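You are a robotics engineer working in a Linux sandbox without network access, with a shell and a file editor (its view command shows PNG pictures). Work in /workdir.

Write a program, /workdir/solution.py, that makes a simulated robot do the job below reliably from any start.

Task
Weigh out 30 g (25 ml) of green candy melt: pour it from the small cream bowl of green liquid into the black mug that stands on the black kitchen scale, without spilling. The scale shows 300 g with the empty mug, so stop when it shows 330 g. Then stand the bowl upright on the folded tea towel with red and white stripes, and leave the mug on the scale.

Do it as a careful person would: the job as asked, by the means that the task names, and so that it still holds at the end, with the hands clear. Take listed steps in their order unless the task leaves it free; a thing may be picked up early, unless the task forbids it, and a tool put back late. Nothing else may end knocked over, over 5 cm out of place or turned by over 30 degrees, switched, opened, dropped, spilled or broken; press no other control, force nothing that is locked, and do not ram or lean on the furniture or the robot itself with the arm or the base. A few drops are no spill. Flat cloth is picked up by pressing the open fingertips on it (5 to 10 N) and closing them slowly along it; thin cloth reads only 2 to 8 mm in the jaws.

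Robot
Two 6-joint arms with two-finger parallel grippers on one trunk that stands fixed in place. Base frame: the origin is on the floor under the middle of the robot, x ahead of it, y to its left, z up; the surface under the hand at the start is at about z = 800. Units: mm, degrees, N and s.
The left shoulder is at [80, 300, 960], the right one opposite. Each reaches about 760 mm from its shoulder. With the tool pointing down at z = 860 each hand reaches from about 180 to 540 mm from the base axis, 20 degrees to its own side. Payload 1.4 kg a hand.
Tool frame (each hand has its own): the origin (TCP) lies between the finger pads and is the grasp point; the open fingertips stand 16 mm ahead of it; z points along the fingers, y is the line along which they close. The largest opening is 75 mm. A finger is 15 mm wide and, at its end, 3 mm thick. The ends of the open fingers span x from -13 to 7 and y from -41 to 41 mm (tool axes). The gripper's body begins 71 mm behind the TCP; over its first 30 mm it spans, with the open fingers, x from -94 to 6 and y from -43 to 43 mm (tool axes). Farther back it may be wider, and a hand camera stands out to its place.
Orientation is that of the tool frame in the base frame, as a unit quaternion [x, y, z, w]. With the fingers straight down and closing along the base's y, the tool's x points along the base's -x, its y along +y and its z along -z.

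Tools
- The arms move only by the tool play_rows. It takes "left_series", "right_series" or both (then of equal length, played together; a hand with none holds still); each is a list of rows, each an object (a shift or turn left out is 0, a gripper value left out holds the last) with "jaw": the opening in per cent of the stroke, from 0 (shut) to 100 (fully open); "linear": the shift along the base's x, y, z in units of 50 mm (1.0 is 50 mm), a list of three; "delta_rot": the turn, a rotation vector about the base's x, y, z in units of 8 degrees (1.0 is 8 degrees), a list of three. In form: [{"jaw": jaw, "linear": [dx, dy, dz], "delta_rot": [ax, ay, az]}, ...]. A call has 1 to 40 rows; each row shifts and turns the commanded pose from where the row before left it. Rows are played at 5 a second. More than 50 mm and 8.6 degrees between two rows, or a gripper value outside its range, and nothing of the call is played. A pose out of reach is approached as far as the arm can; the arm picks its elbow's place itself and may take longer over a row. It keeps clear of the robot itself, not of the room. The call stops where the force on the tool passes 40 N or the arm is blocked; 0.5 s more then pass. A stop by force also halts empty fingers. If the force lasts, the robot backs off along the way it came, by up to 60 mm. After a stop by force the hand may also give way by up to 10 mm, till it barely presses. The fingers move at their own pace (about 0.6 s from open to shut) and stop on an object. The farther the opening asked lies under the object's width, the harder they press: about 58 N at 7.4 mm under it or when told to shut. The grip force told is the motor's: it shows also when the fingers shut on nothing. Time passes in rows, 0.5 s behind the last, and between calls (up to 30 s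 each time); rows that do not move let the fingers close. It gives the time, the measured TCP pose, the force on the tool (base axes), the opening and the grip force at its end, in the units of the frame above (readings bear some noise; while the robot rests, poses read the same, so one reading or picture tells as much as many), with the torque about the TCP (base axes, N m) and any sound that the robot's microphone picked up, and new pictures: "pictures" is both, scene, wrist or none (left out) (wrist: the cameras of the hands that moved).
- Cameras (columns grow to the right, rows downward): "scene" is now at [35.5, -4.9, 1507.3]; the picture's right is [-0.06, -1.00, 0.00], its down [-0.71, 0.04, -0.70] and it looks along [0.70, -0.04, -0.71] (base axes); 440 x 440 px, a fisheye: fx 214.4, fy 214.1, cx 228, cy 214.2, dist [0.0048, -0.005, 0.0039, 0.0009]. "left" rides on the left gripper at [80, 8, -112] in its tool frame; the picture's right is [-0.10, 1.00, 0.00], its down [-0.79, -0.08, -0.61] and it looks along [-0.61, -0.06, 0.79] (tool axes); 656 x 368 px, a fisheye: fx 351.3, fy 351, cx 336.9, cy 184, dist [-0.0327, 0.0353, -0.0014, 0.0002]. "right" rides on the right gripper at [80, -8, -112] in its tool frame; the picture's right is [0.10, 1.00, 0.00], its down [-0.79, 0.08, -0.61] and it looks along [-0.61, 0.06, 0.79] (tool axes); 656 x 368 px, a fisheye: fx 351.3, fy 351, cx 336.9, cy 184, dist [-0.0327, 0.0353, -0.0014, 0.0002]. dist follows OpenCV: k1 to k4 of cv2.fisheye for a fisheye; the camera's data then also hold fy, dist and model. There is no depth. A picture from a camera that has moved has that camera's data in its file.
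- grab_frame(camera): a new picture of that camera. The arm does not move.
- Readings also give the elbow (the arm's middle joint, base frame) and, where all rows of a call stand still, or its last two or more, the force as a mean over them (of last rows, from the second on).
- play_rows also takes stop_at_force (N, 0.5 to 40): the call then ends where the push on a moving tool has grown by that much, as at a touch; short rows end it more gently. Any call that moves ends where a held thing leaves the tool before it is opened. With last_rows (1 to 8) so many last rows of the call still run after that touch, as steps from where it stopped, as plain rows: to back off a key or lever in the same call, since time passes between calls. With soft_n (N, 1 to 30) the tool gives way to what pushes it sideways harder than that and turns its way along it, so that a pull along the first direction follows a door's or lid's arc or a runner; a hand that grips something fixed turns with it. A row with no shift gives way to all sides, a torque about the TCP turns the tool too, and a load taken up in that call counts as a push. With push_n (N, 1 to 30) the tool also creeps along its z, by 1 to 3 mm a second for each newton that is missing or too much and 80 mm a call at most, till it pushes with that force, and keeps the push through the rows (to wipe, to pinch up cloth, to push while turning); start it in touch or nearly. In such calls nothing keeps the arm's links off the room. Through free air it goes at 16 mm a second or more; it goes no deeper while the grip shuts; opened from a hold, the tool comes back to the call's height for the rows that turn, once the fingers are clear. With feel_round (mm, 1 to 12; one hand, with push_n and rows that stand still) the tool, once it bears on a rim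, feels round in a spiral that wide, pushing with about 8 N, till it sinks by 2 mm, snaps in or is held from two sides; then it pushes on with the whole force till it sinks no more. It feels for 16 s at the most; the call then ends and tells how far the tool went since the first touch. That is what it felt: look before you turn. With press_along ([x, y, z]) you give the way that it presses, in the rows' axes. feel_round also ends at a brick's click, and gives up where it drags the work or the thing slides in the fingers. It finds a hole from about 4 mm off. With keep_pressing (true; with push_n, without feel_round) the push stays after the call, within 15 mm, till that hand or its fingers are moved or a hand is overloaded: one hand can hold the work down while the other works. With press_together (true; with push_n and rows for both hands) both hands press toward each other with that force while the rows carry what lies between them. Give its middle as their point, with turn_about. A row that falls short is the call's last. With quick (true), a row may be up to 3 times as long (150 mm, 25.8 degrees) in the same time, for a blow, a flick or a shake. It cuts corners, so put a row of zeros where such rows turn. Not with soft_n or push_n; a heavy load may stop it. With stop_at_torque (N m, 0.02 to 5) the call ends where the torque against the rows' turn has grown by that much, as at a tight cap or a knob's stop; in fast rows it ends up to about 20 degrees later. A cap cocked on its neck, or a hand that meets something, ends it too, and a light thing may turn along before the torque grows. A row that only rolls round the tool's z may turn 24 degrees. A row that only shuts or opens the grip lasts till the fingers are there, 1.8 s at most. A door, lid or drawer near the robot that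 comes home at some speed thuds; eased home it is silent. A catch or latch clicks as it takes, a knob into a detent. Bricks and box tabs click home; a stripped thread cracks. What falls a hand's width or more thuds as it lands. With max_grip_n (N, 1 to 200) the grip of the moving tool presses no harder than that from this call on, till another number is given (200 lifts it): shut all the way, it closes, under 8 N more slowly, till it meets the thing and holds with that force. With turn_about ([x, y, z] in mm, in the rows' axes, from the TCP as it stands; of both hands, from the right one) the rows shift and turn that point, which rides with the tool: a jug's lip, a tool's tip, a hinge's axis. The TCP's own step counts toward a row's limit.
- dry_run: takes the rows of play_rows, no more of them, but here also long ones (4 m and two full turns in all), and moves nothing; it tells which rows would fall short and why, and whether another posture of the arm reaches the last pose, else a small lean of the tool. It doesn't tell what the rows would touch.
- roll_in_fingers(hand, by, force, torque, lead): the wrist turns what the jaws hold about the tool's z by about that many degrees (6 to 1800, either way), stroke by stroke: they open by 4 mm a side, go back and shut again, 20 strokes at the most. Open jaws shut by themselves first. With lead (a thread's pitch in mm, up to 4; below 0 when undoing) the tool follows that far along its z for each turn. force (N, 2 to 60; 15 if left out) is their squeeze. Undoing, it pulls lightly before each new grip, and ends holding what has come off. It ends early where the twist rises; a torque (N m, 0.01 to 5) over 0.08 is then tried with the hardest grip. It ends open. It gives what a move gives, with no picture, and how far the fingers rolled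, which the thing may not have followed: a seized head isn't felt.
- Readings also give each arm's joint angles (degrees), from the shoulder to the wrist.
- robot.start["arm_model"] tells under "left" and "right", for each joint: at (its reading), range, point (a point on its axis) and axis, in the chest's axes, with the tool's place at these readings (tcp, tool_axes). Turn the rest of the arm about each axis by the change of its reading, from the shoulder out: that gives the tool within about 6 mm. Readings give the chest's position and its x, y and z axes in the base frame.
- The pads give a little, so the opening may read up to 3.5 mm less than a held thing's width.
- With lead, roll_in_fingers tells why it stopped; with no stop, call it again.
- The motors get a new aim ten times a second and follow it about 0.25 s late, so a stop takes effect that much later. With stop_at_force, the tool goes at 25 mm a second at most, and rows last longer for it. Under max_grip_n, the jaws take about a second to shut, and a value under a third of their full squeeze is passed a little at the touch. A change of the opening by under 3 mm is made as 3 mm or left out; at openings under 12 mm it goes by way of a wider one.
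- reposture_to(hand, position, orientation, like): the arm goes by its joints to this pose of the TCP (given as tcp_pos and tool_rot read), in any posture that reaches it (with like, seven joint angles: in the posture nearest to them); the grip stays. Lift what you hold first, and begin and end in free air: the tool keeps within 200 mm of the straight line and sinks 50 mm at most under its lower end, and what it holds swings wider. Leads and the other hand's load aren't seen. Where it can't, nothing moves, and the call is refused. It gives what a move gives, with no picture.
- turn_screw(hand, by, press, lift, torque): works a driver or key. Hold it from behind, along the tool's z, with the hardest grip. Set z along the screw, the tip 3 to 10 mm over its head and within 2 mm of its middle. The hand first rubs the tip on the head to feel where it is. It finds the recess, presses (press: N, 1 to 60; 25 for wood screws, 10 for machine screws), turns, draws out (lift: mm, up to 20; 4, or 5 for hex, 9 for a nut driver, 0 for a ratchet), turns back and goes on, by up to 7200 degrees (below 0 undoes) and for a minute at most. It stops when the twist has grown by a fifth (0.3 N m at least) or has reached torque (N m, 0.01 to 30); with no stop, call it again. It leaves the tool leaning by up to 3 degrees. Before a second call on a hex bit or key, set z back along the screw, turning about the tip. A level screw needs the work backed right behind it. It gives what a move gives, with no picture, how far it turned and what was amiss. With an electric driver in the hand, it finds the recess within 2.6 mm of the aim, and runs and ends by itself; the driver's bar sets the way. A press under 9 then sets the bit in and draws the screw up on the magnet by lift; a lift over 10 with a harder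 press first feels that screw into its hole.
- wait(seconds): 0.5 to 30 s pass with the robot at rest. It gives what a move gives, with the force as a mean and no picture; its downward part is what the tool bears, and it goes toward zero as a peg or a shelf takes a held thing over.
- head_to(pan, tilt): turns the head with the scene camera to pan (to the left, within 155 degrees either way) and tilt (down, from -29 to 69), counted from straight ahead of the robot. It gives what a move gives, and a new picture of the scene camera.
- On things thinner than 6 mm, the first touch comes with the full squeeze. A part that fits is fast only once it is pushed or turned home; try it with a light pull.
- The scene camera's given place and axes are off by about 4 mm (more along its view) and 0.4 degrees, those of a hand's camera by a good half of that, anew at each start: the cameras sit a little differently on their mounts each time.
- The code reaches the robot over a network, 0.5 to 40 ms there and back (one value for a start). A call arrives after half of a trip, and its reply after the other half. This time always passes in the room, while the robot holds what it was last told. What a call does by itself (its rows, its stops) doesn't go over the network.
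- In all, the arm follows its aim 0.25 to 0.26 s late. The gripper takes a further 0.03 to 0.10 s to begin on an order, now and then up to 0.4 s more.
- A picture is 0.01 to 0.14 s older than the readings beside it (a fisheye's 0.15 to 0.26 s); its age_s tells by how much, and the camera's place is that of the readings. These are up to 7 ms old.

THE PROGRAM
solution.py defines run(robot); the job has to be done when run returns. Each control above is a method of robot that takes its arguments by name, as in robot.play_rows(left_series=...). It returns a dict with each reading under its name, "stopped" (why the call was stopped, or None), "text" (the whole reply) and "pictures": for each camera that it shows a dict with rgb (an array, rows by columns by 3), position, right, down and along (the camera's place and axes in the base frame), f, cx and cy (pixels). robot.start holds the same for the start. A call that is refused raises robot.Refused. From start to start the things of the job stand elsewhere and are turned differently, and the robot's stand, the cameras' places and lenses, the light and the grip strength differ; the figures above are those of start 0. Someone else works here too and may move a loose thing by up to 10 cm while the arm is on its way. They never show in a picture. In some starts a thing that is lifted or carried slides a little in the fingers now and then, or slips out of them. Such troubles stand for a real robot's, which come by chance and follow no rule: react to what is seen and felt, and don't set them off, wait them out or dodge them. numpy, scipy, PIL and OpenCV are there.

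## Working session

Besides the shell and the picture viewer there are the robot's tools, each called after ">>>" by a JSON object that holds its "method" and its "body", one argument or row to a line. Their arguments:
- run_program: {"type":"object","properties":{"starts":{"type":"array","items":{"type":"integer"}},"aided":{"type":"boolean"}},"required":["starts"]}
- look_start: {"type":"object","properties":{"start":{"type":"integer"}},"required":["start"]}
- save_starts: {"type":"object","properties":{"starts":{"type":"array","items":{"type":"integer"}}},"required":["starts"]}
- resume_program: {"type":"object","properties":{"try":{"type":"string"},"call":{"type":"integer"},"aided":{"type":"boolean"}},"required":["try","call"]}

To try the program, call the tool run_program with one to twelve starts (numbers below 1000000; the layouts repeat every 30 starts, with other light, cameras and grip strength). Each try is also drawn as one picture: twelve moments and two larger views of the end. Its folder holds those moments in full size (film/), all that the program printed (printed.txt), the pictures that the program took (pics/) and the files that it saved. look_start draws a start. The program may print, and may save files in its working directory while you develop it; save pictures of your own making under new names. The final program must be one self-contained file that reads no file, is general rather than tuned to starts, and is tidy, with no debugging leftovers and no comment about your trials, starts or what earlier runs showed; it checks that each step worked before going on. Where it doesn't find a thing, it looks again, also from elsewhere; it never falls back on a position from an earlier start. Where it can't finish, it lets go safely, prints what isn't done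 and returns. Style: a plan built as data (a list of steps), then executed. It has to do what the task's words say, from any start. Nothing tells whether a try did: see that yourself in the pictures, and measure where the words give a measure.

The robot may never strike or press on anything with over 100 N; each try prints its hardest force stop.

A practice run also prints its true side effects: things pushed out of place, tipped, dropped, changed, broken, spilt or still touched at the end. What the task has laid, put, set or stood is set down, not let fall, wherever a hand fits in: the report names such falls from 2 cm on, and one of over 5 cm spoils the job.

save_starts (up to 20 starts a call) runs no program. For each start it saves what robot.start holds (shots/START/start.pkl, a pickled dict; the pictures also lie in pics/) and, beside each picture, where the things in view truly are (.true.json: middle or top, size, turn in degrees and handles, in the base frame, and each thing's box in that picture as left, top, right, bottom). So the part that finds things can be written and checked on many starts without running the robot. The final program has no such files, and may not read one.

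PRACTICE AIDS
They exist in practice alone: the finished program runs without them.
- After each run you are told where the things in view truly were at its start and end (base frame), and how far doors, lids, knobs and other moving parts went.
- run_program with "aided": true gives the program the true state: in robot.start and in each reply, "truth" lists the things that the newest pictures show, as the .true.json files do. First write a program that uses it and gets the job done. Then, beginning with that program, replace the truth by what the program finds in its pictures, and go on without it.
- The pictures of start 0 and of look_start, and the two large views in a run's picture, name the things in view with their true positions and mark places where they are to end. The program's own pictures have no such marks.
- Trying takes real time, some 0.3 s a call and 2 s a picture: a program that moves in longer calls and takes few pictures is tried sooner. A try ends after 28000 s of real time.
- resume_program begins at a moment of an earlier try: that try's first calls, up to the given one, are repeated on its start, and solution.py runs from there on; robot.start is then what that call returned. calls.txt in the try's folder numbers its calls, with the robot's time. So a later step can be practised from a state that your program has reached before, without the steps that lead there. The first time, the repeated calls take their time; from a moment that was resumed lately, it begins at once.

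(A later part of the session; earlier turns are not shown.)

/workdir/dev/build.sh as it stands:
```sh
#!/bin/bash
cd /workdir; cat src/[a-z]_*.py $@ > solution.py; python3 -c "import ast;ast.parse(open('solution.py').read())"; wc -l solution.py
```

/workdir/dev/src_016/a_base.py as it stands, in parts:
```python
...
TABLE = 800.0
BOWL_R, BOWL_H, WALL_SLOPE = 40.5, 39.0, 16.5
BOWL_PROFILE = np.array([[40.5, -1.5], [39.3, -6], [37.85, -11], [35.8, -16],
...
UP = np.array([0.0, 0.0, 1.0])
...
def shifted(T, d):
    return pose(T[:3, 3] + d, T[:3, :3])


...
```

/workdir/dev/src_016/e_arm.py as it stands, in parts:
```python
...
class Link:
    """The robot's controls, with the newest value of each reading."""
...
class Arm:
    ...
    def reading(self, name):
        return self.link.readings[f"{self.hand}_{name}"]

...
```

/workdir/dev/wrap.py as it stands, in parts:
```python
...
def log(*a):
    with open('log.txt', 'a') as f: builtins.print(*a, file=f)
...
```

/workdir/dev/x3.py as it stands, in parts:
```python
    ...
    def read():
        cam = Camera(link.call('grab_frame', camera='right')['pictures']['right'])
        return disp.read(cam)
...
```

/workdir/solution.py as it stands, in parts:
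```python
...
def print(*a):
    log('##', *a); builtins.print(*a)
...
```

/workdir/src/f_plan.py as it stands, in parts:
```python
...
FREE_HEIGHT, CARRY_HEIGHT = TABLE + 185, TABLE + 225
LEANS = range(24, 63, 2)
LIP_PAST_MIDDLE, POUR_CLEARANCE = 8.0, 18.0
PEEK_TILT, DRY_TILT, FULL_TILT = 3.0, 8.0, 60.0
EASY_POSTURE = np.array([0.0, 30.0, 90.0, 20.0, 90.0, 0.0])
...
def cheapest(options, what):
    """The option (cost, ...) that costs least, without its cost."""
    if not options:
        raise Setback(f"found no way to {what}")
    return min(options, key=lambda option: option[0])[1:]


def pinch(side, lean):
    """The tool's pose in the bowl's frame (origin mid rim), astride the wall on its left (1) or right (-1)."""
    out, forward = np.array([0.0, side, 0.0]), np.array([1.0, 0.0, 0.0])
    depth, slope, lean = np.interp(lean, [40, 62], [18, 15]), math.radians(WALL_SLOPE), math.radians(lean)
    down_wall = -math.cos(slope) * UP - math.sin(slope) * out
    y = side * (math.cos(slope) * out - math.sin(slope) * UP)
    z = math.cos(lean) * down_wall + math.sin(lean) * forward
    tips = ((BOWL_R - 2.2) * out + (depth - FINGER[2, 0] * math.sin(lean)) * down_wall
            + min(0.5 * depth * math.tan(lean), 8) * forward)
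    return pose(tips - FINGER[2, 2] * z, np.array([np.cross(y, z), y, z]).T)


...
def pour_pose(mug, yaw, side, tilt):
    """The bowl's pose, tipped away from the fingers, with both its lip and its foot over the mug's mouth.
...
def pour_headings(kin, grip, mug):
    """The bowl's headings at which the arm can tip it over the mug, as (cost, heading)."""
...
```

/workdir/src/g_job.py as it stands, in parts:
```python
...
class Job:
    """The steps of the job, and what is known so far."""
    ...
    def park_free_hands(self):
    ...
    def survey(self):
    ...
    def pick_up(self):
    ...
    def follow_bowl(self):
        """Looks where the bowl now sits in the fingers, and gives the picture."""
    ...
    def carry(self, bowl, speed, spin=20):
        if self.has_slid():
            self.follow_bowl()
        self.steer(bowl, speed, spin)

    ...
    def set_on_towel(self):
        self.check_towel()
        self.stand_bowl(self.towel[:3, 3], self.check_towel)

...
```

```bash
cd /workdir; for d in 016_start61:30:39 017_start61:14:23 017_start53:18:28 017_start10:18:27 015_start26:24:34; do IFS=: read r a b <<< "$d"; echo "== $r"; awk -v a=$a -v b=$b '$1>=a && $1<=b' runs/$r/calls.txt | tr '\n' ';'; echo; done; sed -n 18,26p runs/016_start61/log.txt | cut -c1-200; ls runs | grep start12; for r in runs/*start12; do echo $r; tail -12 $r/printed.txt | cut -c1-250; done; head -30 runs/013_start12/log.txt | cut -c1-200; grep -h force runs/016*/log.txt | head -20
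```

```text
== 016_start61
30 42.7 s grab_frame;31 44.1 s play_rows;32 45.1 s wait;33 45.1 s grab_frame;34 47.9 s play_rows;35 50.9 s play_rows;36 51.9 s wait;37 51.9 s grab_frame;38 54.1 s play_rows;
== 017_start61
14 30.4 s wait;15 30.4 s grab_frame;16 33.2 s play_rows;17 34.2 s wait;18 34.3 s grab_frame;19 37.6 s play_rows;20 38.6 s wait;21 38.6 s grab_frame;22 43.7 s play_rows;23 45.0 s play_rows;
== 017_start53
18 32.2 s grab_frame;19 34.8 s play_rows;20 35.8 s wait;21 35.8 s grab_frame;22 39.0 s play_rows;23 40.4 s play_rows;24 41.4 s wait;25 41.4 s grab_frame;26 46.1 s play_rows;27 47.1 s wait;28 47.1 s grab_frame;
== 017_start10
18 34.6 s grab_frame;19 37.1 s play_rows;20 38.1 s wait;21 38.1 s grab_frame;22 41.4 s play_rows;23 42.8 s play_rows;24 43.8 s wait;25 43.8 s grab_frame;26 48.5 s play_rows;27 56.4 s play_rows;
== 015_start26
24 39.0 s grab_frame;25 41.7 s play_rows;26 44.4 s play_rows;27 45.4 s wait;28 45.4 s grab_frame;29 50.0 s play_rows;30 51.8 s play_rows;31 60.4 s play_rows;32 61.9 s play_rows;33 70.9 s play_rows;34 73.8 s play_rows;
25 trim left p [708.6  84.7 837.9] lag [ 1.4  1.1 -4.6] q4 37 w 33.4 F [1.0, 0.4, -0.1]
27 bowl 10 fit 0.64 at [711.7  48.7 835.4] d [0.1 1.3 0.2] tilt [ 0.5 -2.5] [711.5  49.5 816. ] [([710.0, 47.0, 820.0], 106.0, 0)]
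28 nudge left p [704.3  87.2 832.2] lag [ 2.7 -1.4 12.4] q4 41 w 33.4 F [7.4, -3.4, -1.8]
30 bowl 10 fit 0.70 at [711.1  45.7 835.5] d [-0.6 -2.9  0.1] tilt [ 2. -2.] [710.4  46.4 816. ] [([710.0, 47.0, 820.0], 106.0, 0)]
31 trim left p [707.9  84.5 836.8] lag [ 4.1 -2.8 13.1] q4 41 w 33.4 F [3.9, -1.1, -1.5]
33 bowl 10 fit 0.63 at [710.9  46.  835.8] d [-0.2  0.3  0.3] tilt [ 1.8 -1.2] [710.2  46.4 816.3] [([710.0, 47.0, 820.0], 106.0, 0)]
34 set_jaws left p [709.7  83.5 840.2] lag [ 2.3 -1.8  9.7] q4 40 w 4.2 F [3.4, -0.7, 1.3]
37 bowl 12 fit 0.61 at [718.4  46.5 869.2] d [ 4.2  1.4 -3.7] tilt [ 0.4 -1. ] [718.3  46.9 849.7] [([717.0, 46.0, 851.0], 115.0, 2)]
38 STOPPED stopped in row 6 (left hand): the held thing left the tool; the commanded pose is now the measured one clock: 54.1
005_start12
012_start12
013_start12
runs/005_start12
pre 10 err [ 1.8 -1.   5.5] [-0.2 -0.6  0.1] lag [-0.08, 0.93, -0.4, 0.09, 0.4, 0.37] None
pre 11 err [ 2.8 -2.5  6.5] [-0.3 -0.7 -0.3] lag [-0.19, 0.46, 0.76, -0.46, -0.31, -0.07] None
again 12 err [-0.4  0.  -5.1] [ 0.1  0.1 -0.1] lag [-0.05, -1.0, 0.53, -0.37, 0.39, 0.18] None
again 13 err [ 2.2 -2.   6.4] [-0.3 -0.7 -0.2] lag [-0.03, -1.15, 0.1, -0.09, 0.16, 0.1] None
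low 14 err [ 2.  -1.2 10.4] [-0.4 -1.2  0.1] lag [-0.15, 1.27, -1.36, 0.95, -0.01, -0.1] None
(array([ 69.3,  23.4,  95.7,   0.5, 105.4, -12. ]), 0.002936836095155574)
mug 16 err [-2.   4.4  5.4] [-0.8 -0.3  0.4] lag [0.18, 0.78, -0.82, 0.5, 0.07, 0.1] None
(array([ 62.6,  22.5,  97. ,  -0.7,  99.6, -15.3]), 0.02404872330750723)
mug 17 err [ 0.2 -0.5  1. ] [ 0.  -0.1 -0.1] lag [-0.28, 0.82, -0.58, -0.28, -0.54, -0.45] None
(array([ 57.3,  22.8,  96.8,  -1. ,  95. , -17.9]), 0.007975466355779382)
mug 18 err [-0.3  1.  -1.7] [ 0.4 -0.  -0. ] lag [-0.29, 0.75, -0.76, -0.33, -0.65, -0.39] None
pour 19 err [ 0.8 -0.8  3.8] [-0.2 -0.2 -0.1] lag [-0.26, 0.85, -0.69, 0.37, -0.5, 0.52] None
runs/012_start12
[[[396.0, 120.0, 868.0], 141.0, 2]]
set 15 65 err [-1.6  1.5 -3.4] lag [-0.1  0.   0.4 -1.9 -0.7  0.2] q4 146 F [0.0, 0.2, -0.1] 4.0 
[[[396.0, 120.0, 843.0], 141.0, 2]]
set 8 67 err [-0.6  1.4 -2.8] lag [ 0.  -0.1  0.4 -1.4 -0.4  0.3] q4 147 F [-0.9, -1.4, 2.3] 4.0 
[[[397.0, 120.0, 837.0], 141.0, 2]]
set 1 69 err [ 2.1 -0.3  3.2] lag [ 0.1  0.3  0.6 -0.7  0.2  0.1] q4 147 F [-0.8, 1.0, 3.7] 4.0 
[[[400.0, 118.0, 836.0], 140.0, 1]]
set -6 71 err [ 4.4 -2.3  9.4] lag [ 0.1  0.9  0.8 -0.2  0.9 -0.1] q4 147 F [-1.4, 1.3, 5.6] 4.0 
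[[[402.0, 116.0, 836.0], 140.0, 1]]
set -13 73 err [ 7.3 -3.7 15.6] lag [ 0.3  1.1  0.8  1.1  1.7 -0.6] q4 147 F [-5.6, 0.8, 8.5] 4.0 
[[[405.0, 113.0, 837.0], 139.0, 3]]
[[[408.0, 115.0, 836.0], 150.0, 0]]
runs/013_start12
left 1 62 [[[755.0, 48.0, 820.0], 176.0, 0]]
look 11 bowl [-6.1 -2.1  2.5] tilt [1. 0.] score 0.77 off [-90.8  57.6  66.6] [-7.3 13.9  5.8]
lean 62
hover 12 err [-0.5  0.1 -3.5] lag [ 0.2  0.6  0.3 -1.1  0.3  0.3] q4 44 F [-9.4, 4.3, 0.9] 33.3 
hover 14 bowl [ 1.5 -1.2  0. ] tilt [ 4.9 -1.8] score 0.80 off [-21.    7.9  22.7] [ 1.8 -3.4 -1.9]
lean 62
down 15 err [-10.    3.4  -1.5] lag [-0.2  0.2  0.9 -0.2 -0.1 -0.3] q4 22 F [-5.3, 1.9, 0.6] 33.3 
trim 17 bowl [2.3 2.6 0.2] tilt [ 2.4 -0.1] score 0.80 off [-10.8   1.6   2.3] [-0.9  1.5  1.4]
nudge 18 err [-0.9  0.2 -1.3] lag [-0.1 -0.8  2.9 -1.8  0.1  0.2] q4 18 F [3.8, -0.9, -0.2] 33.3 
trim 20 bowl [2.3 2.6 0.7] tilt [2.3 0.1] score 0.79 off [-1.1  0.1 -2.4] [ 0.7 -0.2 -0.2]
trim 23 bowl [2.4 2.9 0.8] tilt [ 2.4 -0.1] score 0.80 off [-0.3 -0.2 -1.6] [ 0.8 -0.7 -0.5]
shut 24 err [ 2.5 -1.6  0.1] lag [-0.1  0.5 -0.6  1.5  0.6  0.1] q4 21 F [4.1, -3.1, 0.5] 6.0 
before [  7.2 -37.2   2.7] [-48.7 -17.1 -25. ]
held 26 score 0.70 in tool [  7.  -34.7   5. ] [-48.  -19.3 -24.5] world [761.5  52.7 820.8] [ 1.7 -1.7] [[[761.0, 50.0, 820.0], -179.0, 2]]
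rise [ 1.2  0.9 35.6] [-0.6 -2.4  0.3]
lift 29 score 0.53 in tool [ 10.4 -34.7   1.8] [-52.1 -14.6 -18.9] world [756.7  50.5 855.3] [6.5 4.1] [[[764.0, 51.0, 854.0], -177.0, 5]]
[(np.float64(48.73834933194643), 9, array([ 30.7, -12.9, 137.6,  21.3,  84.8,  -2. ]), 36.06412063823835, 140, 230, 35)]
over 32 err [ 4.4  0.6 -4.5] lag [ 0.2 -1.   0.7 -0.  -0.5 -0.4] q4 94 F [3.9, -3.1, -0.2] 0.0 
over 33 err [1.2 0.3 0.1] lag [ 0.3 -0.2  0.4 -0.3  0.5 -0.3] q4 96 F [2.6, -1.1, 1.3] 0.0 
over 37 score 0.28 in tool [  3.5 -34.6  -7.5] [-45.5  -5.1 -34.4] world [479.7 -76.8 964.6] [-3.  11.8] [[[739.0, 78.0, 826.0], -163.0, 44]]
18 t 61.3-61.9 tilt 17.5 [[[739.0, 78.0, 826.0], -163.0, 44]] [0, 0]
26 t 65.0-79.1 tilt 25.8 [[[739.0, 78.0, 826.0], -163.0, 44]] [0, 0, 0, 0, 0, 0, 0, 0, 0, 0, 0, 0, 0, 0, 0, 0, 0, 0, 0, 0, 0, 0, 0, 0, 0, 0, 0, 0, 0, 0]
12 t 81.7-85.5 tilt 12.4 [[[739.0, 78.0, 826.0], -163.0, 44]] [0, 0, 0, 0, 0, 0, 0, 0, 0, 0, 0, 0, 0, 0]
30 t 89.4-92.1 tilt 29.5 [[[739.0, 78.0, 826.0], -163.0, 44]] [0, 0, 0, 0, 0, 0, 0, 0, 0, 0]
12 t 94.8-98.6 tilt 12.4 [[[739.0, 78.0, 826.0], -163.0, 44]] [0, 0, 0, 0, 0, 0, 0, 0, 0, 0, 0, 0, 0, 0]
29 t 102.4-111.9 tilt 28.6 [[[739.0, 78.0, 826.0], -163.0, 44]] [0, 0, 0, 0, 0, 0, 0, 0, 0, 0, 0, 0, 0, 0, 0, 0, 0, 0, 0, 0]
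24 t 113.8-117.6 tilt 24.5 [[[739.0, 78.0, 826.0], -163.0, 44]] [0, 0, 0, 0, 0, 0, 0, 0, 0, 0, 0, 0, 0, 0]
37 t 120.5-121.9 tilt 36.8 [[[739.0, 78.0, 826.0], -163.0, 44]] [0, 0, 0, 0, 0]
15 t 124.8-128.7 tilt 15.7 [[[739.0, 78.0, 826.0], -163.0, 44]] [0, 0, 0, 0, 0, 0, 0, 0, 0, 0, 0, 0, 0, 0]
poured 69 score 0.32 in tool [  4.2 -34.7  -8.3] [-43.8  -8.3 -36. ] world [478.6 -76.  967.2] [-13.3   1.6] [[[739.0, 78.0, 826.0], -163.0, 44]]
force 58 /workdir/runs/016_start102
force 14 /workdir/runs/016_start31
grip force 13.1
force 14 /workdir/runs/016_start32
grip force 18.2
force 14 /workdir/runs/016_start42
grip force 23.8
force 26 /workdir/runs/016_start61
left_force: [-0.3, -0.7, 0.1]
left_grasp_force: 43.8
force 26 /workdir/runs/016_start62
force 26 /workdir/runs/016_start72
force 58 /workdir/runs/016_start91
grip force 56.9
```

```bash
cd /workdir; for r in 016_start31 016_start32 016_start42 016_start62 016_start91 016_start102; do echo "== $r"; grep -h -E 'force' runs/$r/log.txt | head -2 | tr '\n' ' '; grep -E 'carry|set_jaws|STOP|##' runs/$r/log.txt | sed -E 's/.*(t[0-9]+)\.[0-9] carry.* w ([0-9.]+) q4.*/\1:\2/; s/.*set_jaws.* w ([0-9.]+) .*/J\1/' | cut -c1-90 | tr '\n' ' '; echo; done; cat runs/016_start42/solution.py | tail -25 | head -8; for r in runs/017*; do echo $r $(python3 -c "
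import pickle,glob
r=pickle.load(open(sorted(glob.glob('$r/rep*.pkl'))[6],'rb')); print(r['left_grasp_force'], r['right_grasp_force'])"); done
```

```text
== 016_start31
force 14 /workdir/runs/016_start31 grip force 13.1 J4.9 t44:4.9 t50:4.9 t53:4.9 t60:4.9 t64:4.9 t67:4.9 t69:4.9 t77:4.9 t80:4.9 t83:4.9 t86:4.9 t93:4.9 t96:4.9 t99:4.9 t102:4.9 t109:4.9 t113:4.9 t115:4.9 t118:4.9 t125:4.9 t129:4.9 
== 016_start32
force 14 /workdir/runs/016_start32 grip force 18.2 J4.6 t47:4.6 t53:4.6 t56:4.6 t63:4.6 t67:4.6 t70:4.6 t73:4.6 t80:4.6 t85:4.6 t88:4.6 t90:4.6 t98:4.6 t102:4.6 t105:4.6 t108:4.6 t115:4.6 t119:4.6 t122:4.6 t125:4.6 t132:4.6 t136:4.6 
== 016_start42
force 14 /workdir/runs/016_start42 grip force 23.8 J8.4 t47:8.4 t52:8.0 t55:8.0 t62:8.0 t66:8.0 t68:8.0 t71:8.0 t78:8.0 t82:8.0 t85:8.0 t88:8.0 t95:8.0 t99:8.0 t101:8.0 t104:8.0 t111:8.0 t115:8.0 t118:8.0 t121:8.0 t128:8.0 t131:8.0 
== 016_start62
force 26 /workdir/runs/016_start62 
== 016_start91
force 58 /workdir/runs/016_start91 grip force 56.9 J4.8 t49:4.8 t55:4.8 t58:4.8 t65:4.8 t68:4.8 t71:4.8 t74:4.8 t81:4.8 t85:4.8 t87:4.8 t90:4.8 t97:4.8 t101:4.8 t103:4.8 t106:4.8 t113:4.8 t117:4.8 t119:4.8 t122:4.8 t129:4.8 t133:4.8 
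== 016_start102
force 58 /workdir/runs/016_start102 J0.0 J33.9 
Job.stream = stream
_pg = plan_grasp
def plan_grasp(*a):
    r = _pg(*a); log('grasp', r[0].hand, r[1], round(r[2])); return r

import os
GOOD_BOWL_FIT = 0.3
def run(robot):
runs/017_start10 0.1 53.9
runs/017_start13 58.9 0.0
runs/017_start3 51.8 0.1
runs/017_start31 56.7 0.1
runs/017_start4 0.0 0.1
runs/017_start5 0.1 0.0
runs/017_start50 0.0 59.1
runs/017_start53 57.9 0.1
runs/017_start61 0.0 0.0
runs/017_start7 53.8 0.0
runs/017_start72 59.8 0.1
runs/017_start8 0.0 54.5
```

```bash
cd /workdir; python3 - <<'E'
import pickle, numpy as np, cv2
ims=[]
for r,ns in (('017_start61',(18,21)),('017_start53',(25,28)),('017_start10',(21,25))):
    row=[]
    for n in ns:
        d=pickle.load(open(f'runs/{r}/rep{n:03d}.pkl','rb'))
        p=list(d['pictures'].values())[0]['rgb']; row.append(p)
    ims.append(np.hstack(row))
cv2.imwrite('dev/o.png', np.vstack(ims)[...,::-1])
E
```

```text
(no output)
```

View /workdir/dev/o.png

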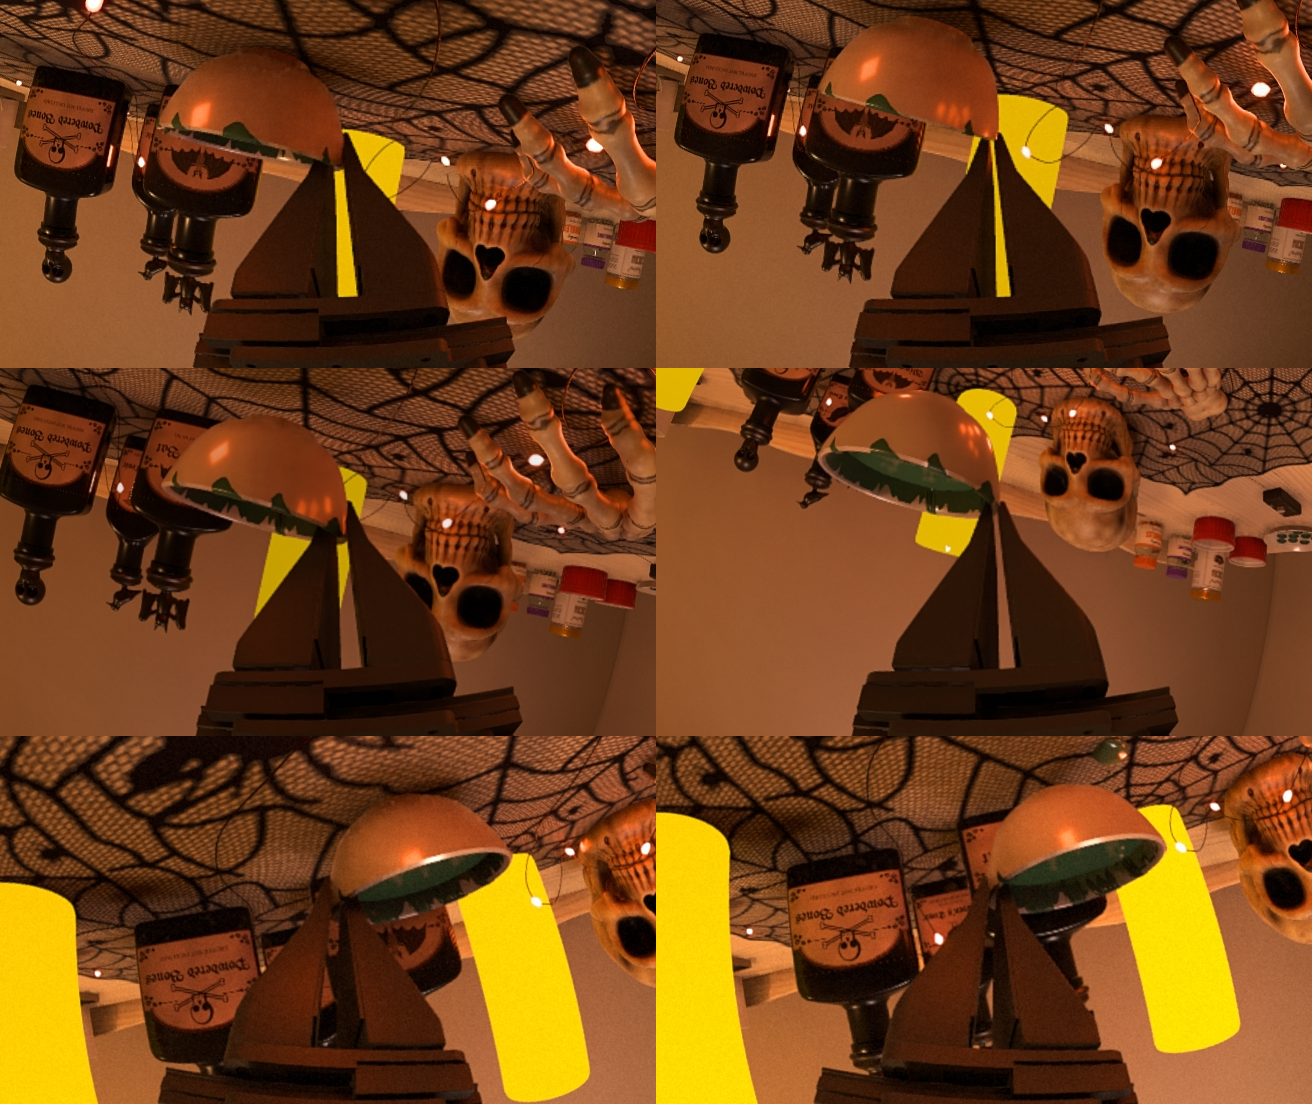

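```bash
cd /workdir; rm -rf dev/src_017; cp -r src dev/src_017; python3 - <<'E'
import re
p='src/f_plan.py'; s=open(p).read()
s=s.replace("depth, slope, lean = np.interp(lean, [40, 62], [18, 15]), math.radians(WALL_SLOPE), math.radians(lean)",
"depth, slope, lean = np.interp(lean, *PINCH_DEPTHS), math.radians(WALL_SLOPE), math.radians(lean)")
s=s.replace("LEANS = range(24, 63, 2)\n","LEANS = range(24, 63, 2)\nPINCH_DEPTHS = [54, 62], [25, 16]\n")
s=s.replace("min(0.5 * depth * math.tan(lean), 8)","min(0.5 * depth * math.tan(lean), 10)")
open(p,'w').write(s)
p='src/a_base.py'; s=open(p).read()
s=s.replace("40.5, 39.0, 16.5","40.5, 39.0, 19.5")
open(p,'w').write(s)
E
cat > dev/x4.py <<'E'

def run(robot):
    force = FORCE; log('force', force)
    old = Link.call
    def call(self, control, **kw):
        if force < 58 and control == 'play_rows' and any('jaw' in r and r['jaw'] < 40 for k in kw if k.endswith('series') for r in kw[k]): kw['max_grip_n'] = force
        return old(self, control, **kw)
    Link.call = call
    job = Job(robot); job.park_free_hands(); job.survey()
    try:
        job.pick_up(); arm = job.holder
        log('grip force', arm.reading('grasp_force')); job.follow_bowl()
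        yaw = cheapest(pour_headings(arm.kin, job.grip, job.mug), 'x')[0]
        P = lambda t, h: shifted(pour_pose(job.mug, yaw, arm.kin.side, t), h * UP)
        job.carry(P(0, 60), 80); job.follow_bowl()
        for k in range(2):
            job.carry(P(12, 40), 30, 8); job.link.call('wait', seconds=15); job.carry(P(0, 60), 60, 25); job.follow_bowl()
        job.set_on_towel()
    except Setback as e: builtins.print(str(e)[:100])
E
echo "FORCE = 58" > dev/p.py; dev/build.sh dev/wrap.py dev/p.py dev/x4.py
cat > dev/held.sh <<'E'
for d in "$@"; do echo "== $d $(grep grasp\  $d/log.txt | head -1) $(grep 'grip force' $d/log.txt)"; grep HELD $d/log.txt | awk '{printf "%s:w%s/d%s/l%s/s%s  ", $2,$7,$9,$11,$13}'; echo; grep -E '^##|STOPPED' $d/log.txt | cut -c1-160; done
E
chmod +x dev/held.sh
```

```text
1429 solution.py
```

>>> {"method": "run_program", "body": {
  "starts": [61,53,26,12,10],
  "aided": true
}}

```text
start 61: the program ran to its end; ended at 122 s after 58 calls; force stops 0; side effects: none; picture: runs/019_start61/film.png
truly, at the start (base frame, mm): small bowl middle [710.0, 47.0, 820.0], turned 106.0 degrees; mug middle [403.0, -168.0, 865.0], turned -90.0 degrees; folded tea towel middle [381.0, 138.0, 808.0], turned -150.0 degrees; right eye of the bomb middle [424.0, 393.0, 866.0], turned -136.0 degrees; left eye of the bomb middle [422.0, 411.0, 866.0], turned -99.0 degrees; chocolate bomb with eyes middle [426.0, 403.0, 833.0], turned -110.0 degrees; paper case of the bomb with eyes middle [425.0, 400.0, 814.0], turned -90.0 degrees; food brush middle [315.0, 400.0, 803.0], turned -90.0 degrees; kitchen scale tare button middle [299.0, -205.0, 819.0], slid to -0.0 (shut 0.0, open 2.0); kitchen scale middle [385.0, -150.0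, 809.0], turned -90.0 degrees; round-tip piping bag middle [519.0, -488.0, 820.0]; grass piping nozzle middle [601.0, -394.0, 814.0], turned -177.0 degrees; skeleton hand ornament middle [648.0, 218.0, 821.0], turned -90.0 degrees; grass-tip piping bag middle [602.0, -488.0, 821.0]; short flameless candle middle [698.0, -188.0, 875.0], turned -50.0 degrees; remote off button middle [566.0, 570.0, 815.0], slid to -0.0 (shut 0.0, open 2.0)
truly, at the end (base frame, mm): small bowl middle [388.0, 128.0, 836.0], turned 64.0 degrees; mug middle [403.0, -168.0, 865.0], turned -90.0 degrees; folded tea towel middle [381.0, 138.0, 808.0], turned -150.0 degrees; chocolate bomb with eyes middle [426.0, 403.0, 833.0], turned -110.0 degrees; kitchen scale tare button middle [299.0, -205.0, 819.0], slid to -0.0 (shut 0.0, open 2.0); skeleton hand ornament middle [648.0, 218.0, 821.0], turned -90.0 degrees; round piping nozzle middle [522.0, -394.0, 814.0], turned -4.0 degrees; round-tip piping bag middle [519.0, -488.0, 820.0]; kitchen scale middle [385.0, -150.0, 809.0], turned -90.0 degrees; grass piping nozzle middle [601.0, -394.0, 814.0], turned -177.0 degrees; grass-tip piping bag middle [602.0, -488.0, 821.0]; string lights middle [761.0, 78.0, 810.0]; lace cloth middle [786.0, 80.0, 800.0], its own corners [[488.0, 480.0, 800.0], [488.0, -320.0, 800.0], [1085.0, -320.0, 800.0], [1085.0, 480.0, 800.0]], 100% lying open; potion bottle middle [809.0, 3.0, 858.0], turned -95.0 degrees; teaspoon middle [580.0, -670.0, 807.0], turned 0.0 degrees
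truly, parts that move: kitchen scale tare button slides from 0 (shut) to 2 (open) mm: -0 at the start, -0 to -0 on the way, -0 at the end; remote off button slides from 0 (shut) to 2 (open) mm: -0 at the start, -0 to -0 on the way, -0 at the end; remote on button slides from 0 (shut) to 2 (open) mm: -0 at the start, -0 to -0 on the way, -0 at the end

start 53: the program ran to its end; ended at 130 s after 70 calls; force stops 0; side effects: none; picture: runs/019_start53/film.png
truly, at the start (base frame, mm): small bowl middle [736.0, 156.0, 820.0], turned 61.0 degrees; mug middle [453.0, -68.0, 865.0], turned -90.0 degrees; folded tea towel middle [399.0, 200.0, 808.0], turned 5.0 degrees; round piping nozzle middle [572.0, -294.0, 814.0], turned -4.0 degrees; round-tip piping bag middle [569.0, -388.0, 820.0]; right eye of the bomb middle [474.0, 493.0, 866.0], turned -136.0 degrees; food brush middle [365.0, 500.0, 803.0], turned -90.0 degrees; kitchen scale tare button middle [349.0, -105.0, 819.0], slid to -0.0 (shut 0.0, open 2.0); chocolate bomb with eyes middle [476.0, 503.0, 833.0], turned -110.0 degrees; left eye of the bomb middle [472.0, 511.0, 866.0], turned -99.0 degrees; paper case of the bomb with eyes middle [475.0, 500.0, 814.0], turned -90.0 degrees; grass piping nozzle middle [651.0, -294.0, 814.0], turned -177.0 degrees; kitchen scale middle [435.0, -50.0, 809.0], turned -90.0 degrees; grass-tip piping bag middle [652.0, -388.0, 821.0]; skeleton hand ornament middle [698.0, 318.0, 821.0], turned -90.0 degrees; eye dish middle [755.0, -310.0, 807.0], turned -90.0 degrees
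truly, at the end (base frame, mm): small bowl middle [392.0, 199.0, 836.0], turned 37.0 degrees; mug middle [453.0, -68.0, 865.0], turned -90.0 degrees; folded tea towel middle [399.0, 200.0, 808.0], turned 5.0 degrees; chocolate bomb with eyes middle [476.0, 503.0, 833.0], turned -110.0 degrees; kitchen scale middle [435.0, -50.0, 809.0], turned -90.0 degrees; round-tip piping bag middle [569.0, -388.0, 820.0]; skeleton hand ornament middle [698.0, 318.0, 821.0], turned -90.0 degrees; round piping nozzle middle [572.0, -294.0, 814.0], turned -4.0 degrees; kitchen scale tare button middle [349.0, -105.0, 819.0], slid to -0.0 (shut 0.0, open 2.0); grass-tip piping bag middle [652.0, -388.0, 821.0]; grass piping nozzle middle [651.0, -294.0, 814.0], turned -177.0 degrees; string lights middle [811.0, 178.0, 810.0]; teaspoon middle [630.0, -570.0, 807.0], turned 0.0 degrees
truly, parts that move: kitchen scale tare button slides from 0 (shut) to 2 (open) mm: -0 at the start, -0 to -0 on the way, -0 at the end

start 26: the program ran to its end; ended at 31 s after 15 calls; force stops 0; side effects: none; picture: runs/019_start26/film.png
truly, at the start (base frame, mm): small bowl middle [595.0, 45.0, 820.0], turned -158.0 degrees; mug middle [403.0, -168.0, 865.0], turned -90.0 degrees; folded tea towel middle [320.0, 150.0, 808.0], turned -81.0 degrees; right eye of the bomb middle [424.0, 393.0, 866.0], turned -136.0 degrees; left eye of the bomb middle [422.0, 411.0, 866.0], turned -99.0 degrees; chocolate bomb with eyes middle [426.0, 403.0, 833.0], turned -110.0 degrees; paper case of the bomb with eyes middle [425.0, 400.0, 814.0], turned -90.0 degrees; food brush middle [315.0, 400.0, 803.0], turned -90.0 degrees; kitchen scale tare button middle [299.0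, -205.0, 819.0], slid to -0.0 (shut 0.0, open 2.0); kitchen scale middle [385.0, -150.0, 809.0], turned -90.0 degrees; round piping nozzle middle [522.0, -394.0, 814.0], turned -4.0 degrees; round-tip piping bag middle [519.0, -488.0, 820.0]; grass piping nozzle middle [601.0, -394.0, 814.0], turned -177.0 degrees; skeleton hand ornament middle [648.0, 218.0, 821.0], turned -90.0 degrees; grass-tip piping bag middle [602.0, -488.0, 821.0]; short flameless candle middle [698.0, -188.0, 875.0], turned -50.0 degrees
truly, at the end (base frame, mm): small bowl middle [595.0, 45.0, 820.0], turned -158.0 degrees; mug middle [403.0, -168.0, 865.0], turned -90.0 degrees; folded tea towel middle [320.0, 150.0, 808.0], turned -81.0 degrees; left eye of the bomb middle [422.0, 411.0, 866.0], turned -99.0 degrees; right eye of the bomb middle [424.0, 393.0, 866.0], turned -136.0 degrees; string lights middle [761.0, 78.0, 810.0]; food brush middle [315.0, 400.0, 803.0], turned -90.0 degrees; chocolate bomb with eyes middle [426.0, 403.0, 833.0], turned -110.0 degrees; lace cloth middle [786.0, 80.0, 800.0], its own corners [[488.0, 480.0, 800.0], [488.0, -320.0, 800.0], [1085.0, -320.0, 800.0], [1085.0, 480.0, 800.0]], 100% lying open; potion bottle middle [809.0, 3.0, 858.0], turned -95.0 degrees; paper case of the bomb with eyes middle [425.0, 400.0, 814.0], turned -90.0 degrees; short flameless candle middle [698.0, -188.0, 875.0], turned -50.0 degrees; skeleton hand ornament middle [648.0, 218.0, 821.0], turned -90.0 degrees; bat stopper middle [809.0, 3.0, 934.0], turned -95.0 degrees; potion bottle middle [806.0, -122.0, 864.0], turned -108.0 degrees; kitchen scale middle [385.0, -150.0, 809.0], turned -90.0 degrees
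truly, parts that move: kitchen scale tare button slides from 0 (shut) to 2 (open) mm: -0 at the start, -0 to -0 on the way, -0 at the end; remote off button slides from 0 (shut) to 2 (open) mm: -0 at the start, -0 to -0 on the way, -0 at the end
the bowl does not stand where it was seen

start 12: the program ran to its end; ended at 123 s after 62 calls; force stops 0; side effects: none; picture: runs/019_start12/film.png
truly, at the start (base frame, mm): small bowl middle [755.0, 48.0, 820.0], turned 176.0 degrees; mug middle [453.0, -118.0, 865.0], turned -90.0 degrees; folded tea towel middle [393.0, 124.0, 808.0], turned 14.0 degrees; right eye of the bomb middle [474.0, 443.0, 866.0], turned -136.0 degrees; food brush middle [365.0, 450.0, 803.0], turned -90.0 degrees; kitchen scale tare button middle [349.0, -155.0, 819.0], slid to -0.0 (shut 0.0, open 2.0); left eye of the bomb middle [472.0, 461.0, 866.0], turned -99.0 degrees; chocolate bomb with eyes middle [476.0, 453.0, 833.0], turned -110.0 degrees; paper case of the bomb with eyes middle [475.0, 450.0, 814.0], turned -90.0 degrees; round piping nozzle middle [572.0, -344.0, 814.0], turned -4.0 degrees; kitchen scale middle [435.0, -100.0, 809.0], turned -90.0 degrees; round-tip piping bag middle [569.0, -438.0, 820.0]; grass piping nozzle middle [651.0, -344.0, 814.0], turned -177.0 degrees; grass-tip piping bag middle [652.0, -438.0, 821.0]; skeleton hand ornament middle [698.0, 268.0, 821.0], turned -90.0 degrees; eye dish middle [755.0, -360.0, 807.0], turned -90.0 degrees
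truly, at the end (base frame, mm): small bowl middle [382.0, 127.0, 836.0], turned 139.0 degrees; mug middle [453.0, -118.0, 865.0], turned -90.0 degrees; folded tea towel middle [393.0, 124.0, 808.0], turned 14.0 degrees; kitchen scale middle [435.0, -100.0, 809.0], turned -90.0 degrees; kitchen scale tare button middle [349.0, -155.0, 819.0], slid to -0.0 (shut 0.0, open 2.0); chocolate bomb with eyes middle [476.0, 453.0, 833.0], turned -110.0 degrees; round-tip piping bag middle [569.0, -438.0, 820.0]; round piping nozzle middle [572.0, -344.0, 814.0], turned -4.0 degrees; skeleton hand ornament middle [698.0, 268.0, 821.0], turned -90.0 degrees; grass-tip piping bag middle [652.0, -438.0, 821.0]; grass piping nozzle middle [651.0, -344.0, 814.0], turned -177.0 degrees; string lights middle [811.0, 128.0, 810.0]
truly, parts that move: kitchen scale tare button slides from 0 (shut) to 2 (open) mm: -0 at the start, -0 to -0 on the way, -0 at the end; remote off button slides from 0 (shut) to 2 (open) mm: -0 at the start, -0 to -0 on the way, -0 at the end

start 10: the program ran to its end; ended at 123 s after 56 calls; force stops 0; side effects: none; picture: runs/019_start10/film.png
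truly, at the start (base frame, mm): small bowl middle [674.0, -85.0, 820.0], turned -93.0 degrees; mug middle [353.0, -268.0, 865.0], turned -90.0 degrees; folded tea towel middle [280.0, 33.0, 808.0], turned 66.0 degrees; right eye of the bomb middle [374.0, 293.0, 866.0], turned -136.0 degrees; left eye of the bomb middle [372.0, 311.0, 866.0], turned -99.0 degrees; chocolate bomb with eyes middle [376.0, 303.0, 833.0], turned -110.0 degrees; paper case of the bomb with eyes middle [375.0, 300.0, 814.0], turned -90.0 degrees; short flameless candle middle [648.0, -288.0, 875.0], turned -50.0 degrees; food brush middle [265.0, 300.0, 803.0], turned -90.0 degrees; kitchen scale middle [335.0, -250.0, 809.0], turned -90.0 degrees; round piping nozzle middle [472.0, -494.0, 814.0], turned -4.0 degrees; remote off button middle [516.0, 470.0, 815.0], slid to -0.0 (shut 0.0, open 2.0); grass piping nozzle middle [551.0, -494.0, 814.0], turned -177.0 degrees; candle remote middle [530.0, 470.0, 807.0], turned -90.0 degrees; remote on button middle [551.0, 470.0, 815.0], slid to -0.0 (shut 0.0, open 2.0); candy eye middle [631.0, -498.0, 806.0], turned 40.0 degrees
truly, at the end (base frame, mm): small bowl middle [287.0, 31.0, 836.0], turned -34.0 degrees; folded tea towel middle [280.0, 33.0, 808.0], turned 66.0 degrees; left eye of the bomb middle [372.0, 311.0, 866.0], turned -99.0 degrees; right eye of the bomb middle [374.0, 293.0, 866.0], turned -136.0 degrees; chocolate bomb with eyes middle [376.0, 303.0, 833.0], turned -110.0 degrees; paper case of the bomb with eyes middle [375.0, 300.0, 814.0], turned -90.0 degrees; food brush middle [265.0, 300.0, 803.0], turned -90.0 degrees; kitchen scale middle [335.0, -250.0, 809.0], turned -90.0 degrees; remote off button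 middle [516.0, 470.0, 815.0], slid to -0.0 (shut 0.0, open 2.0); candle remote middle [530.0, 470.0, 807.0], turned -90.0 degrees; remote on button middle [551.0, 470.0, 815.0], slid to -0.0 (shut 0.0, open 2.0); skeleton hand ornament middle [598.0, 118.0, 821.0], turned -90.0 degrees; sponge middle [495.0, 620.0, 816.0]; soiled paper case middle [610.0, 525.0, 814.0], turned -50.0 degrees; string lights middle [711.0, -22.0, 810.0]; dial middle [610.0, 630.0, 848.0], turned to 0.0 degrees (shut 0.0, open 355.0)
truly, parts that move: remote off button slides from 0 (shut) to 2 (open) mm: -0 at the start, -0 to -0 on the way, -0 at the end; remote on button slides from 0 (shut) to 2 (open) mm: -0 at the start, -0 to -0 on the way, -0 at the end; dial turns from 0 (shut) to 355 (open) degrees: 0 at the start, 0 to 0 on the way, 0 at the end
```

```bash
cd /workdir; dev/held.sh runs/019*; cut -c1-200 runs/019_start26/log.txt;  cut -c1-200 runs/019_start12/log.txt | head -30
```

```text
== runs/019_start10 grasp right 38 -21 grip force 53.8
t38:w4.8/d23.6/l37.4/s17.5  t42:w4.8/d23.4/l37.1/s17.1  t48:w4.8/d23.6/l36.9/s17.5  t56:w4.8/d24.4/l36.7/s17.8  t77:w4.8/d24.7/l36.5/s17.4  t98:w4.8/d25.1/l36.0/s17.8  t99:w4.8/d25.5/l35.6/s18.6  
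== runs/019_start12 grasp left 58 10 grip force 60.2
t39:w5.7/d16.5/l59.2/s18.2  t43:w5.5/d16.3/l59.3/s18.8  t49:w5.5/d17.6/l56.9/s19.5  t56:w5.2/d16.9/l53.8/s19.4  t77:w5.2/d15.8/l54.0/s17.9  t98:w5.1/d15.6/l52.6/s19.5  t99:w5.1/d15.6/l52.8/s19.6  
== runs/019_start26 grasp right 38 3 

== runs/019_start53 grasp left 42 29 grip force 57.5
t43:w5.5/d24.7/l44.4/s20.6  t48:w5.5/d24.7/l44.4/s20.5  t53:w5.5/d24.4/l44.4/s20.4  t60:w5.5/d23.1/l45.5/s19.7  t80:w5.2/d22.7/l42.8/s19.5  t83:w5.2/d22.4/l43.0/s19.3  t104:w5.2/d22.3/l42.9/s19.2  t105:w5.2/d22.3/l42.8/s19.2  
== runs/019_start61 grasp left 48 18 grip force 57.3
t34:w5.8/d20.7/l52.4/s19.5  t38:w5.8/d20.7/l51.6/s18.8  t44:w5.8/d22.0/l49.7/s18.5  t52:w5.8/d23.0/l48.8/s19.6  t72:w5.8/d23.3/l47.2/s19.8  t94:w5.8/d23.5/l46.7/s19.7  t95:w5.8/d23.4/l46.4/s18.7  
force 58
2 swing left p [299.6 400.4 999.3] lag [ 0.4 -0.4  0.7] q4 106 w 75.0 F [4.0, 0.6, 2.2]
4 swing right p [ 299.6 -399.8  999.9] lag [ 0.4 -0.2  0.1] q4 105 w 75.0 F [3.8, -2.0, 2.8]
5 survey bowl [590.  48. 839.] mug [ 402. -148.  913.] towel [314.6 148.9 817. ] scale [ 386. -148.  818.] [[865.0, 121.0, 988.0, 38.0], [704.0, -186.0, 948.0, 38.0]]
grasp right 38 3
6 swing right p [508.4 -43.6 989.1] lag [ 2.2  2.5 -1.3] q4 66 w 75.0 F [-7.4, -5.4, -3.8]
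9 bowl 32 fit 0.48 at [585.9  46.1 856.8] d [-4.1 -1.9 17.8] tilt [-2.5 -2.9] [586.7  47.1 837.4] [([595.0, 45.0, 820.0], -158.0, 1)]
10 nudge right p [579.6   6.3 878.4] lag [-0.2  3.3 -5.2] q4 73 w 33.7 F [-8.6, -4.7, 0.7]
12 bowl 14 fit 0.52 at [588.1  48.2 853.4] d [ 2.3  2.1 -3.4] tilt [-2.2 -3. ] [588.9  49.3 833.9] [([595.0, 45.0, 820.0], -158.0, 1)]
13 nudge right p [592.6  13.6 844.2] lag [ 2.1  1.2 -3.4] q4 68 w 33.7 F [-7.3, -4.6, 0.3]
15 bowl 12 fit 0.52 at [600.8  54.2 842.8] d [ 12.6   5.9 -10.6] tilt [4.9 1.5] [599.1  53.7 823.4] [([595.0, 45.0, 820.0], -158.0, 1)]
force 58
2 swing left p [ 301.4  399.5 1000.1] lag [-1.4  0.5 -0.1] q4 105 w 75.0 F [3.4, 0.4, 1.6]
4 swing right p [ 301.5 -399.8  999.9] lag [-1.5 -0.2  0.1] q4 105 w 75.0 F [3.1, -0.7, 2.4]
5 survey bowl [746.  56. 839.] mug [450. -92. 913.] towel [378.2 126.3 817. ] scale [434. -94. 818.] [[912.0, 176.0, 989.0, 38.0], [751.0, -130.0, 950.0, 38.0]]
grasp left 58 10
6 swing left p [608.8 137.9 995.8] lag [ 0.5 -1.3 -5.7] q4 38 w 75.0 F [2.0, -0.2, 0.1]
9 bowl 32 fit 0.64 at [745.6  45.3 843.1] d [ -0.4 -10.7   4.1] tilt [1.1 0.3] [745.3  45.2 823.6] [([755.0, 48.0, 820.0], 176.0, 0)]
10 nudge left p [723.2  86.5 867.3] lag [ 2.  -2.  -4.6] q4 50 w 33.3 F [-7.5, 4.5, 1.6]
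12 bowl 14 fit 0.64 at [751.7  47.2 841.1] d [ 6.1  2.  -2. ] tilt [-0.1  0.2] [751.8  47.2 821.6] [([755.0, 48.0, 820.0], 176.0, 0)]
13 nudge left p [744.3  83.2 840.3] lag [-0.4  3.8 -9.5] q4 37 w 33.3 F [-8.5, 3.2, 1.6]
15 bowl 12 fit 0.78 at [757.4  50.5 839.5] d [ 5.7  3.2 -1.6] tilt [ 1.9 -0.4] [756.8  50.6 820. ] [([755.0, 48.0, 820.0], 176.0, 0)]
16 trim left p [740.6  85.9 830.9] lag [-0.2  2.9 -4.8] q4 38 w 33.3 F [-5.0, 2.5, 0.8]
18 bowl 12 fit 0.75 at [757.6  50.  839.6] d [ 0.2 -0.5  0.1] tilt [ 2.4 -0.1] [756.8  50.1 820.1] [([755.0, 48.0, 820.0], 176.0, 0)]
19 nudge left p [748.   86.  833.9] lag [-0.3  2.4 -8.6] q4 22 w 33.3 F [-5.7, 2.1, 1.3]
21 bowl 12 fit 0.78 at [757.5  50.6 839.4] d [-0.1  0.6 -0.1] tilt [ 2.1 -0. ] [756.8  50.6 819.9] [([755.0, 48.0, 820.0], 176.0, 0)]
22 set_jaws left p [749.2  86.  835.3] lag [ -1.5   2.4 -10. ] q4 17 w 5.7 F [-2.2, 0.0, 2.0]
24 t39 HELD fit 0.66 w 5.7 depth 16.5 lean 59.2 slope 18.2 tilt 1.3 d [-0.2  1.3  0.6] [([757.0, 49.0, 820.0], -180.0, 1)]
27 t43 HELD fit 0.59 w 5.5 depth 16.3 lean 59.3 slope 18.8 tilt 1.5 d [-1.3 -0.5 -0.5] [([759.0, 50.0, 853.0], 180.0, 2)]
28 t48.0 carry tilt 0.0/3.7 err [ -2.9   1.  -23.3] sag [ 1.8 -0.7 21.3] w 5.5 q4 42
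grip force 60.2
30 t49 HELD fit 0.50 w 5.5 depth 17.6 lean 56.9 slope 19.5 tilt 2.7 d [-0.5  1.3  0.7] [([695.0, 74.0, 981.0], 180.0, 3)]
31 t54.6 carry tilt 0.0/3.2 err [  1.2   4.3 -10.7] sag [-0.4 -2.9 14.2] w 5.2 q4 85
33 t56 HELD fit 0.73 w 5.2 depth 16.9 lean 53.8 slope 19.4 tilt 0.5 d [ 0.9 -2.4 -1.1] [([472.0, -63.0, 996.0], 136.0, 2)]
34 t58.8 carry tilt 12.0/12.1 err [-4.7  2.9  5.3] sag [ 2.4 -4.5 11. ] w 5.2 q4 80
36 t75.7 carry tilt 0.0/2.6 err [-2.9 -0.  -1. ] sag [ 4.2 -4.6 11.1] w 5.2 q4 80
38 t77 HELD fit 0.73 w 5.2 depth 15.8 lean 54.0 slope 17.9 tilt 2.7 d [ 0.   0.1 -0.2] [([465.0, -66.0, 1007.0], 135.0, 5)]
39 t80.0 carry tilt 12.0/12.1 err [-0.6  1.   2. ] sag [ 4.2 -4.6 11.1] w 5.2 q4 79
41 t96.9 carry tilt 0.0/3.0 err [-1.8  0.2 -3.8] sag [ 5.4 -4.8 13. ] w 5.1 q4 79
43 t98 HELD fit 0.74 w 5.1 depth 15.6 lean 52.6 slope 19.5 tilt 3.1 d [ 1.2 -1.8 -1.3] [([467.0, -67.0, 1003.0], 136.0, 4)]
46 t99 HELD fit 0.77 w 5.1 depth 15.6 lean 52.8 slope 19.6 tilt 3.3 d [ 0.  -0.1 -0.1] [([467.0, -67.0, 1003.0], 136.0, 4)]
```

```bash
cd /workdir; cat dev/v3.py; ls dev; cat dev/t20.py
```

```text
exec(open('/workdir/dev/u2.py').read())
ims=[]
for a in sys.argv[1:]:
    run,name=a.split(':'); d=loadfit(run,name); o=globals()[d['outline']]
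    ims.append(draw_fit(d['cam'],d['M'],o,half=(115,85) ,z=2,text='%s %.2f'%(a,d['s'])))
    ims.append(draw_fit(d['cam'],d['M'],lambda e:[],half=(115,85) ,z=2))
sheet(ims,2,1.0,gamma=0.8)
arm.py
base.py
build.sh
d_read_old.py
e1.py
e2.py
e3.py
e4.py
e5.py
e6.py
e7.py
e8.py
held.sh
mk.sh
mont.py
mv.py
o.png
p.py
plan.py
read.py
scene.py
see.py
src_016
src_017
t1.py
t10.py
t11.py
t12.py
t13.py
t14.py
t15.py
t16.py
t17.py
t18.py
t19.py
t2.py
t20.py
t21.py
t22.py
t23.py
t3.py
t4.py
t5.py
t6.py
t7.py
t8.py
t9.py
u2.py
util.py
v1.py
v2.py
v3.py
v4.py
v5.py
wrap.py
x1.py
x2.py
x3.py
x4.py
exec(open('/workdir/dev/u2.py').read())
import time
ims=[]
for f in sorted(glob.glob('runs/01[4-9]*/fit*b.pkl')):
    run=f.split('/')[1]; name=f[-8:-4]; d=loadfit(run,name)
    if d['span'] not in (32,14): continue
    r=rep(run,int(name[:3])); tr=[t['centre'] for t in r.get('truth',[]) if t['name']=='small bowl']
    t0=time.time(); M,s=locate(d['cam'],d['T'],bowl_outline,d['span'])
    print(run,name,d['span'],'old %.2f new %.2f'%(d['s'],s),'err',apply(M,[0,0,-19.5])-tr[0] if tr else None,shows_green(d['cam'],M),shows_green(d['cam'],d['M']),'px',d['cam'].project(M[:3,3]-15*UP),'%.1fs'%(time.time()-t0))
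    if d['span']==32: ims.append(draw_fit(d['cam'],M,bowl_outline,half=(120,90),z=1,text='%s %.2f'%(run[2:],s)))
sheet(ims,5,1.25,gamma=0.7)
```

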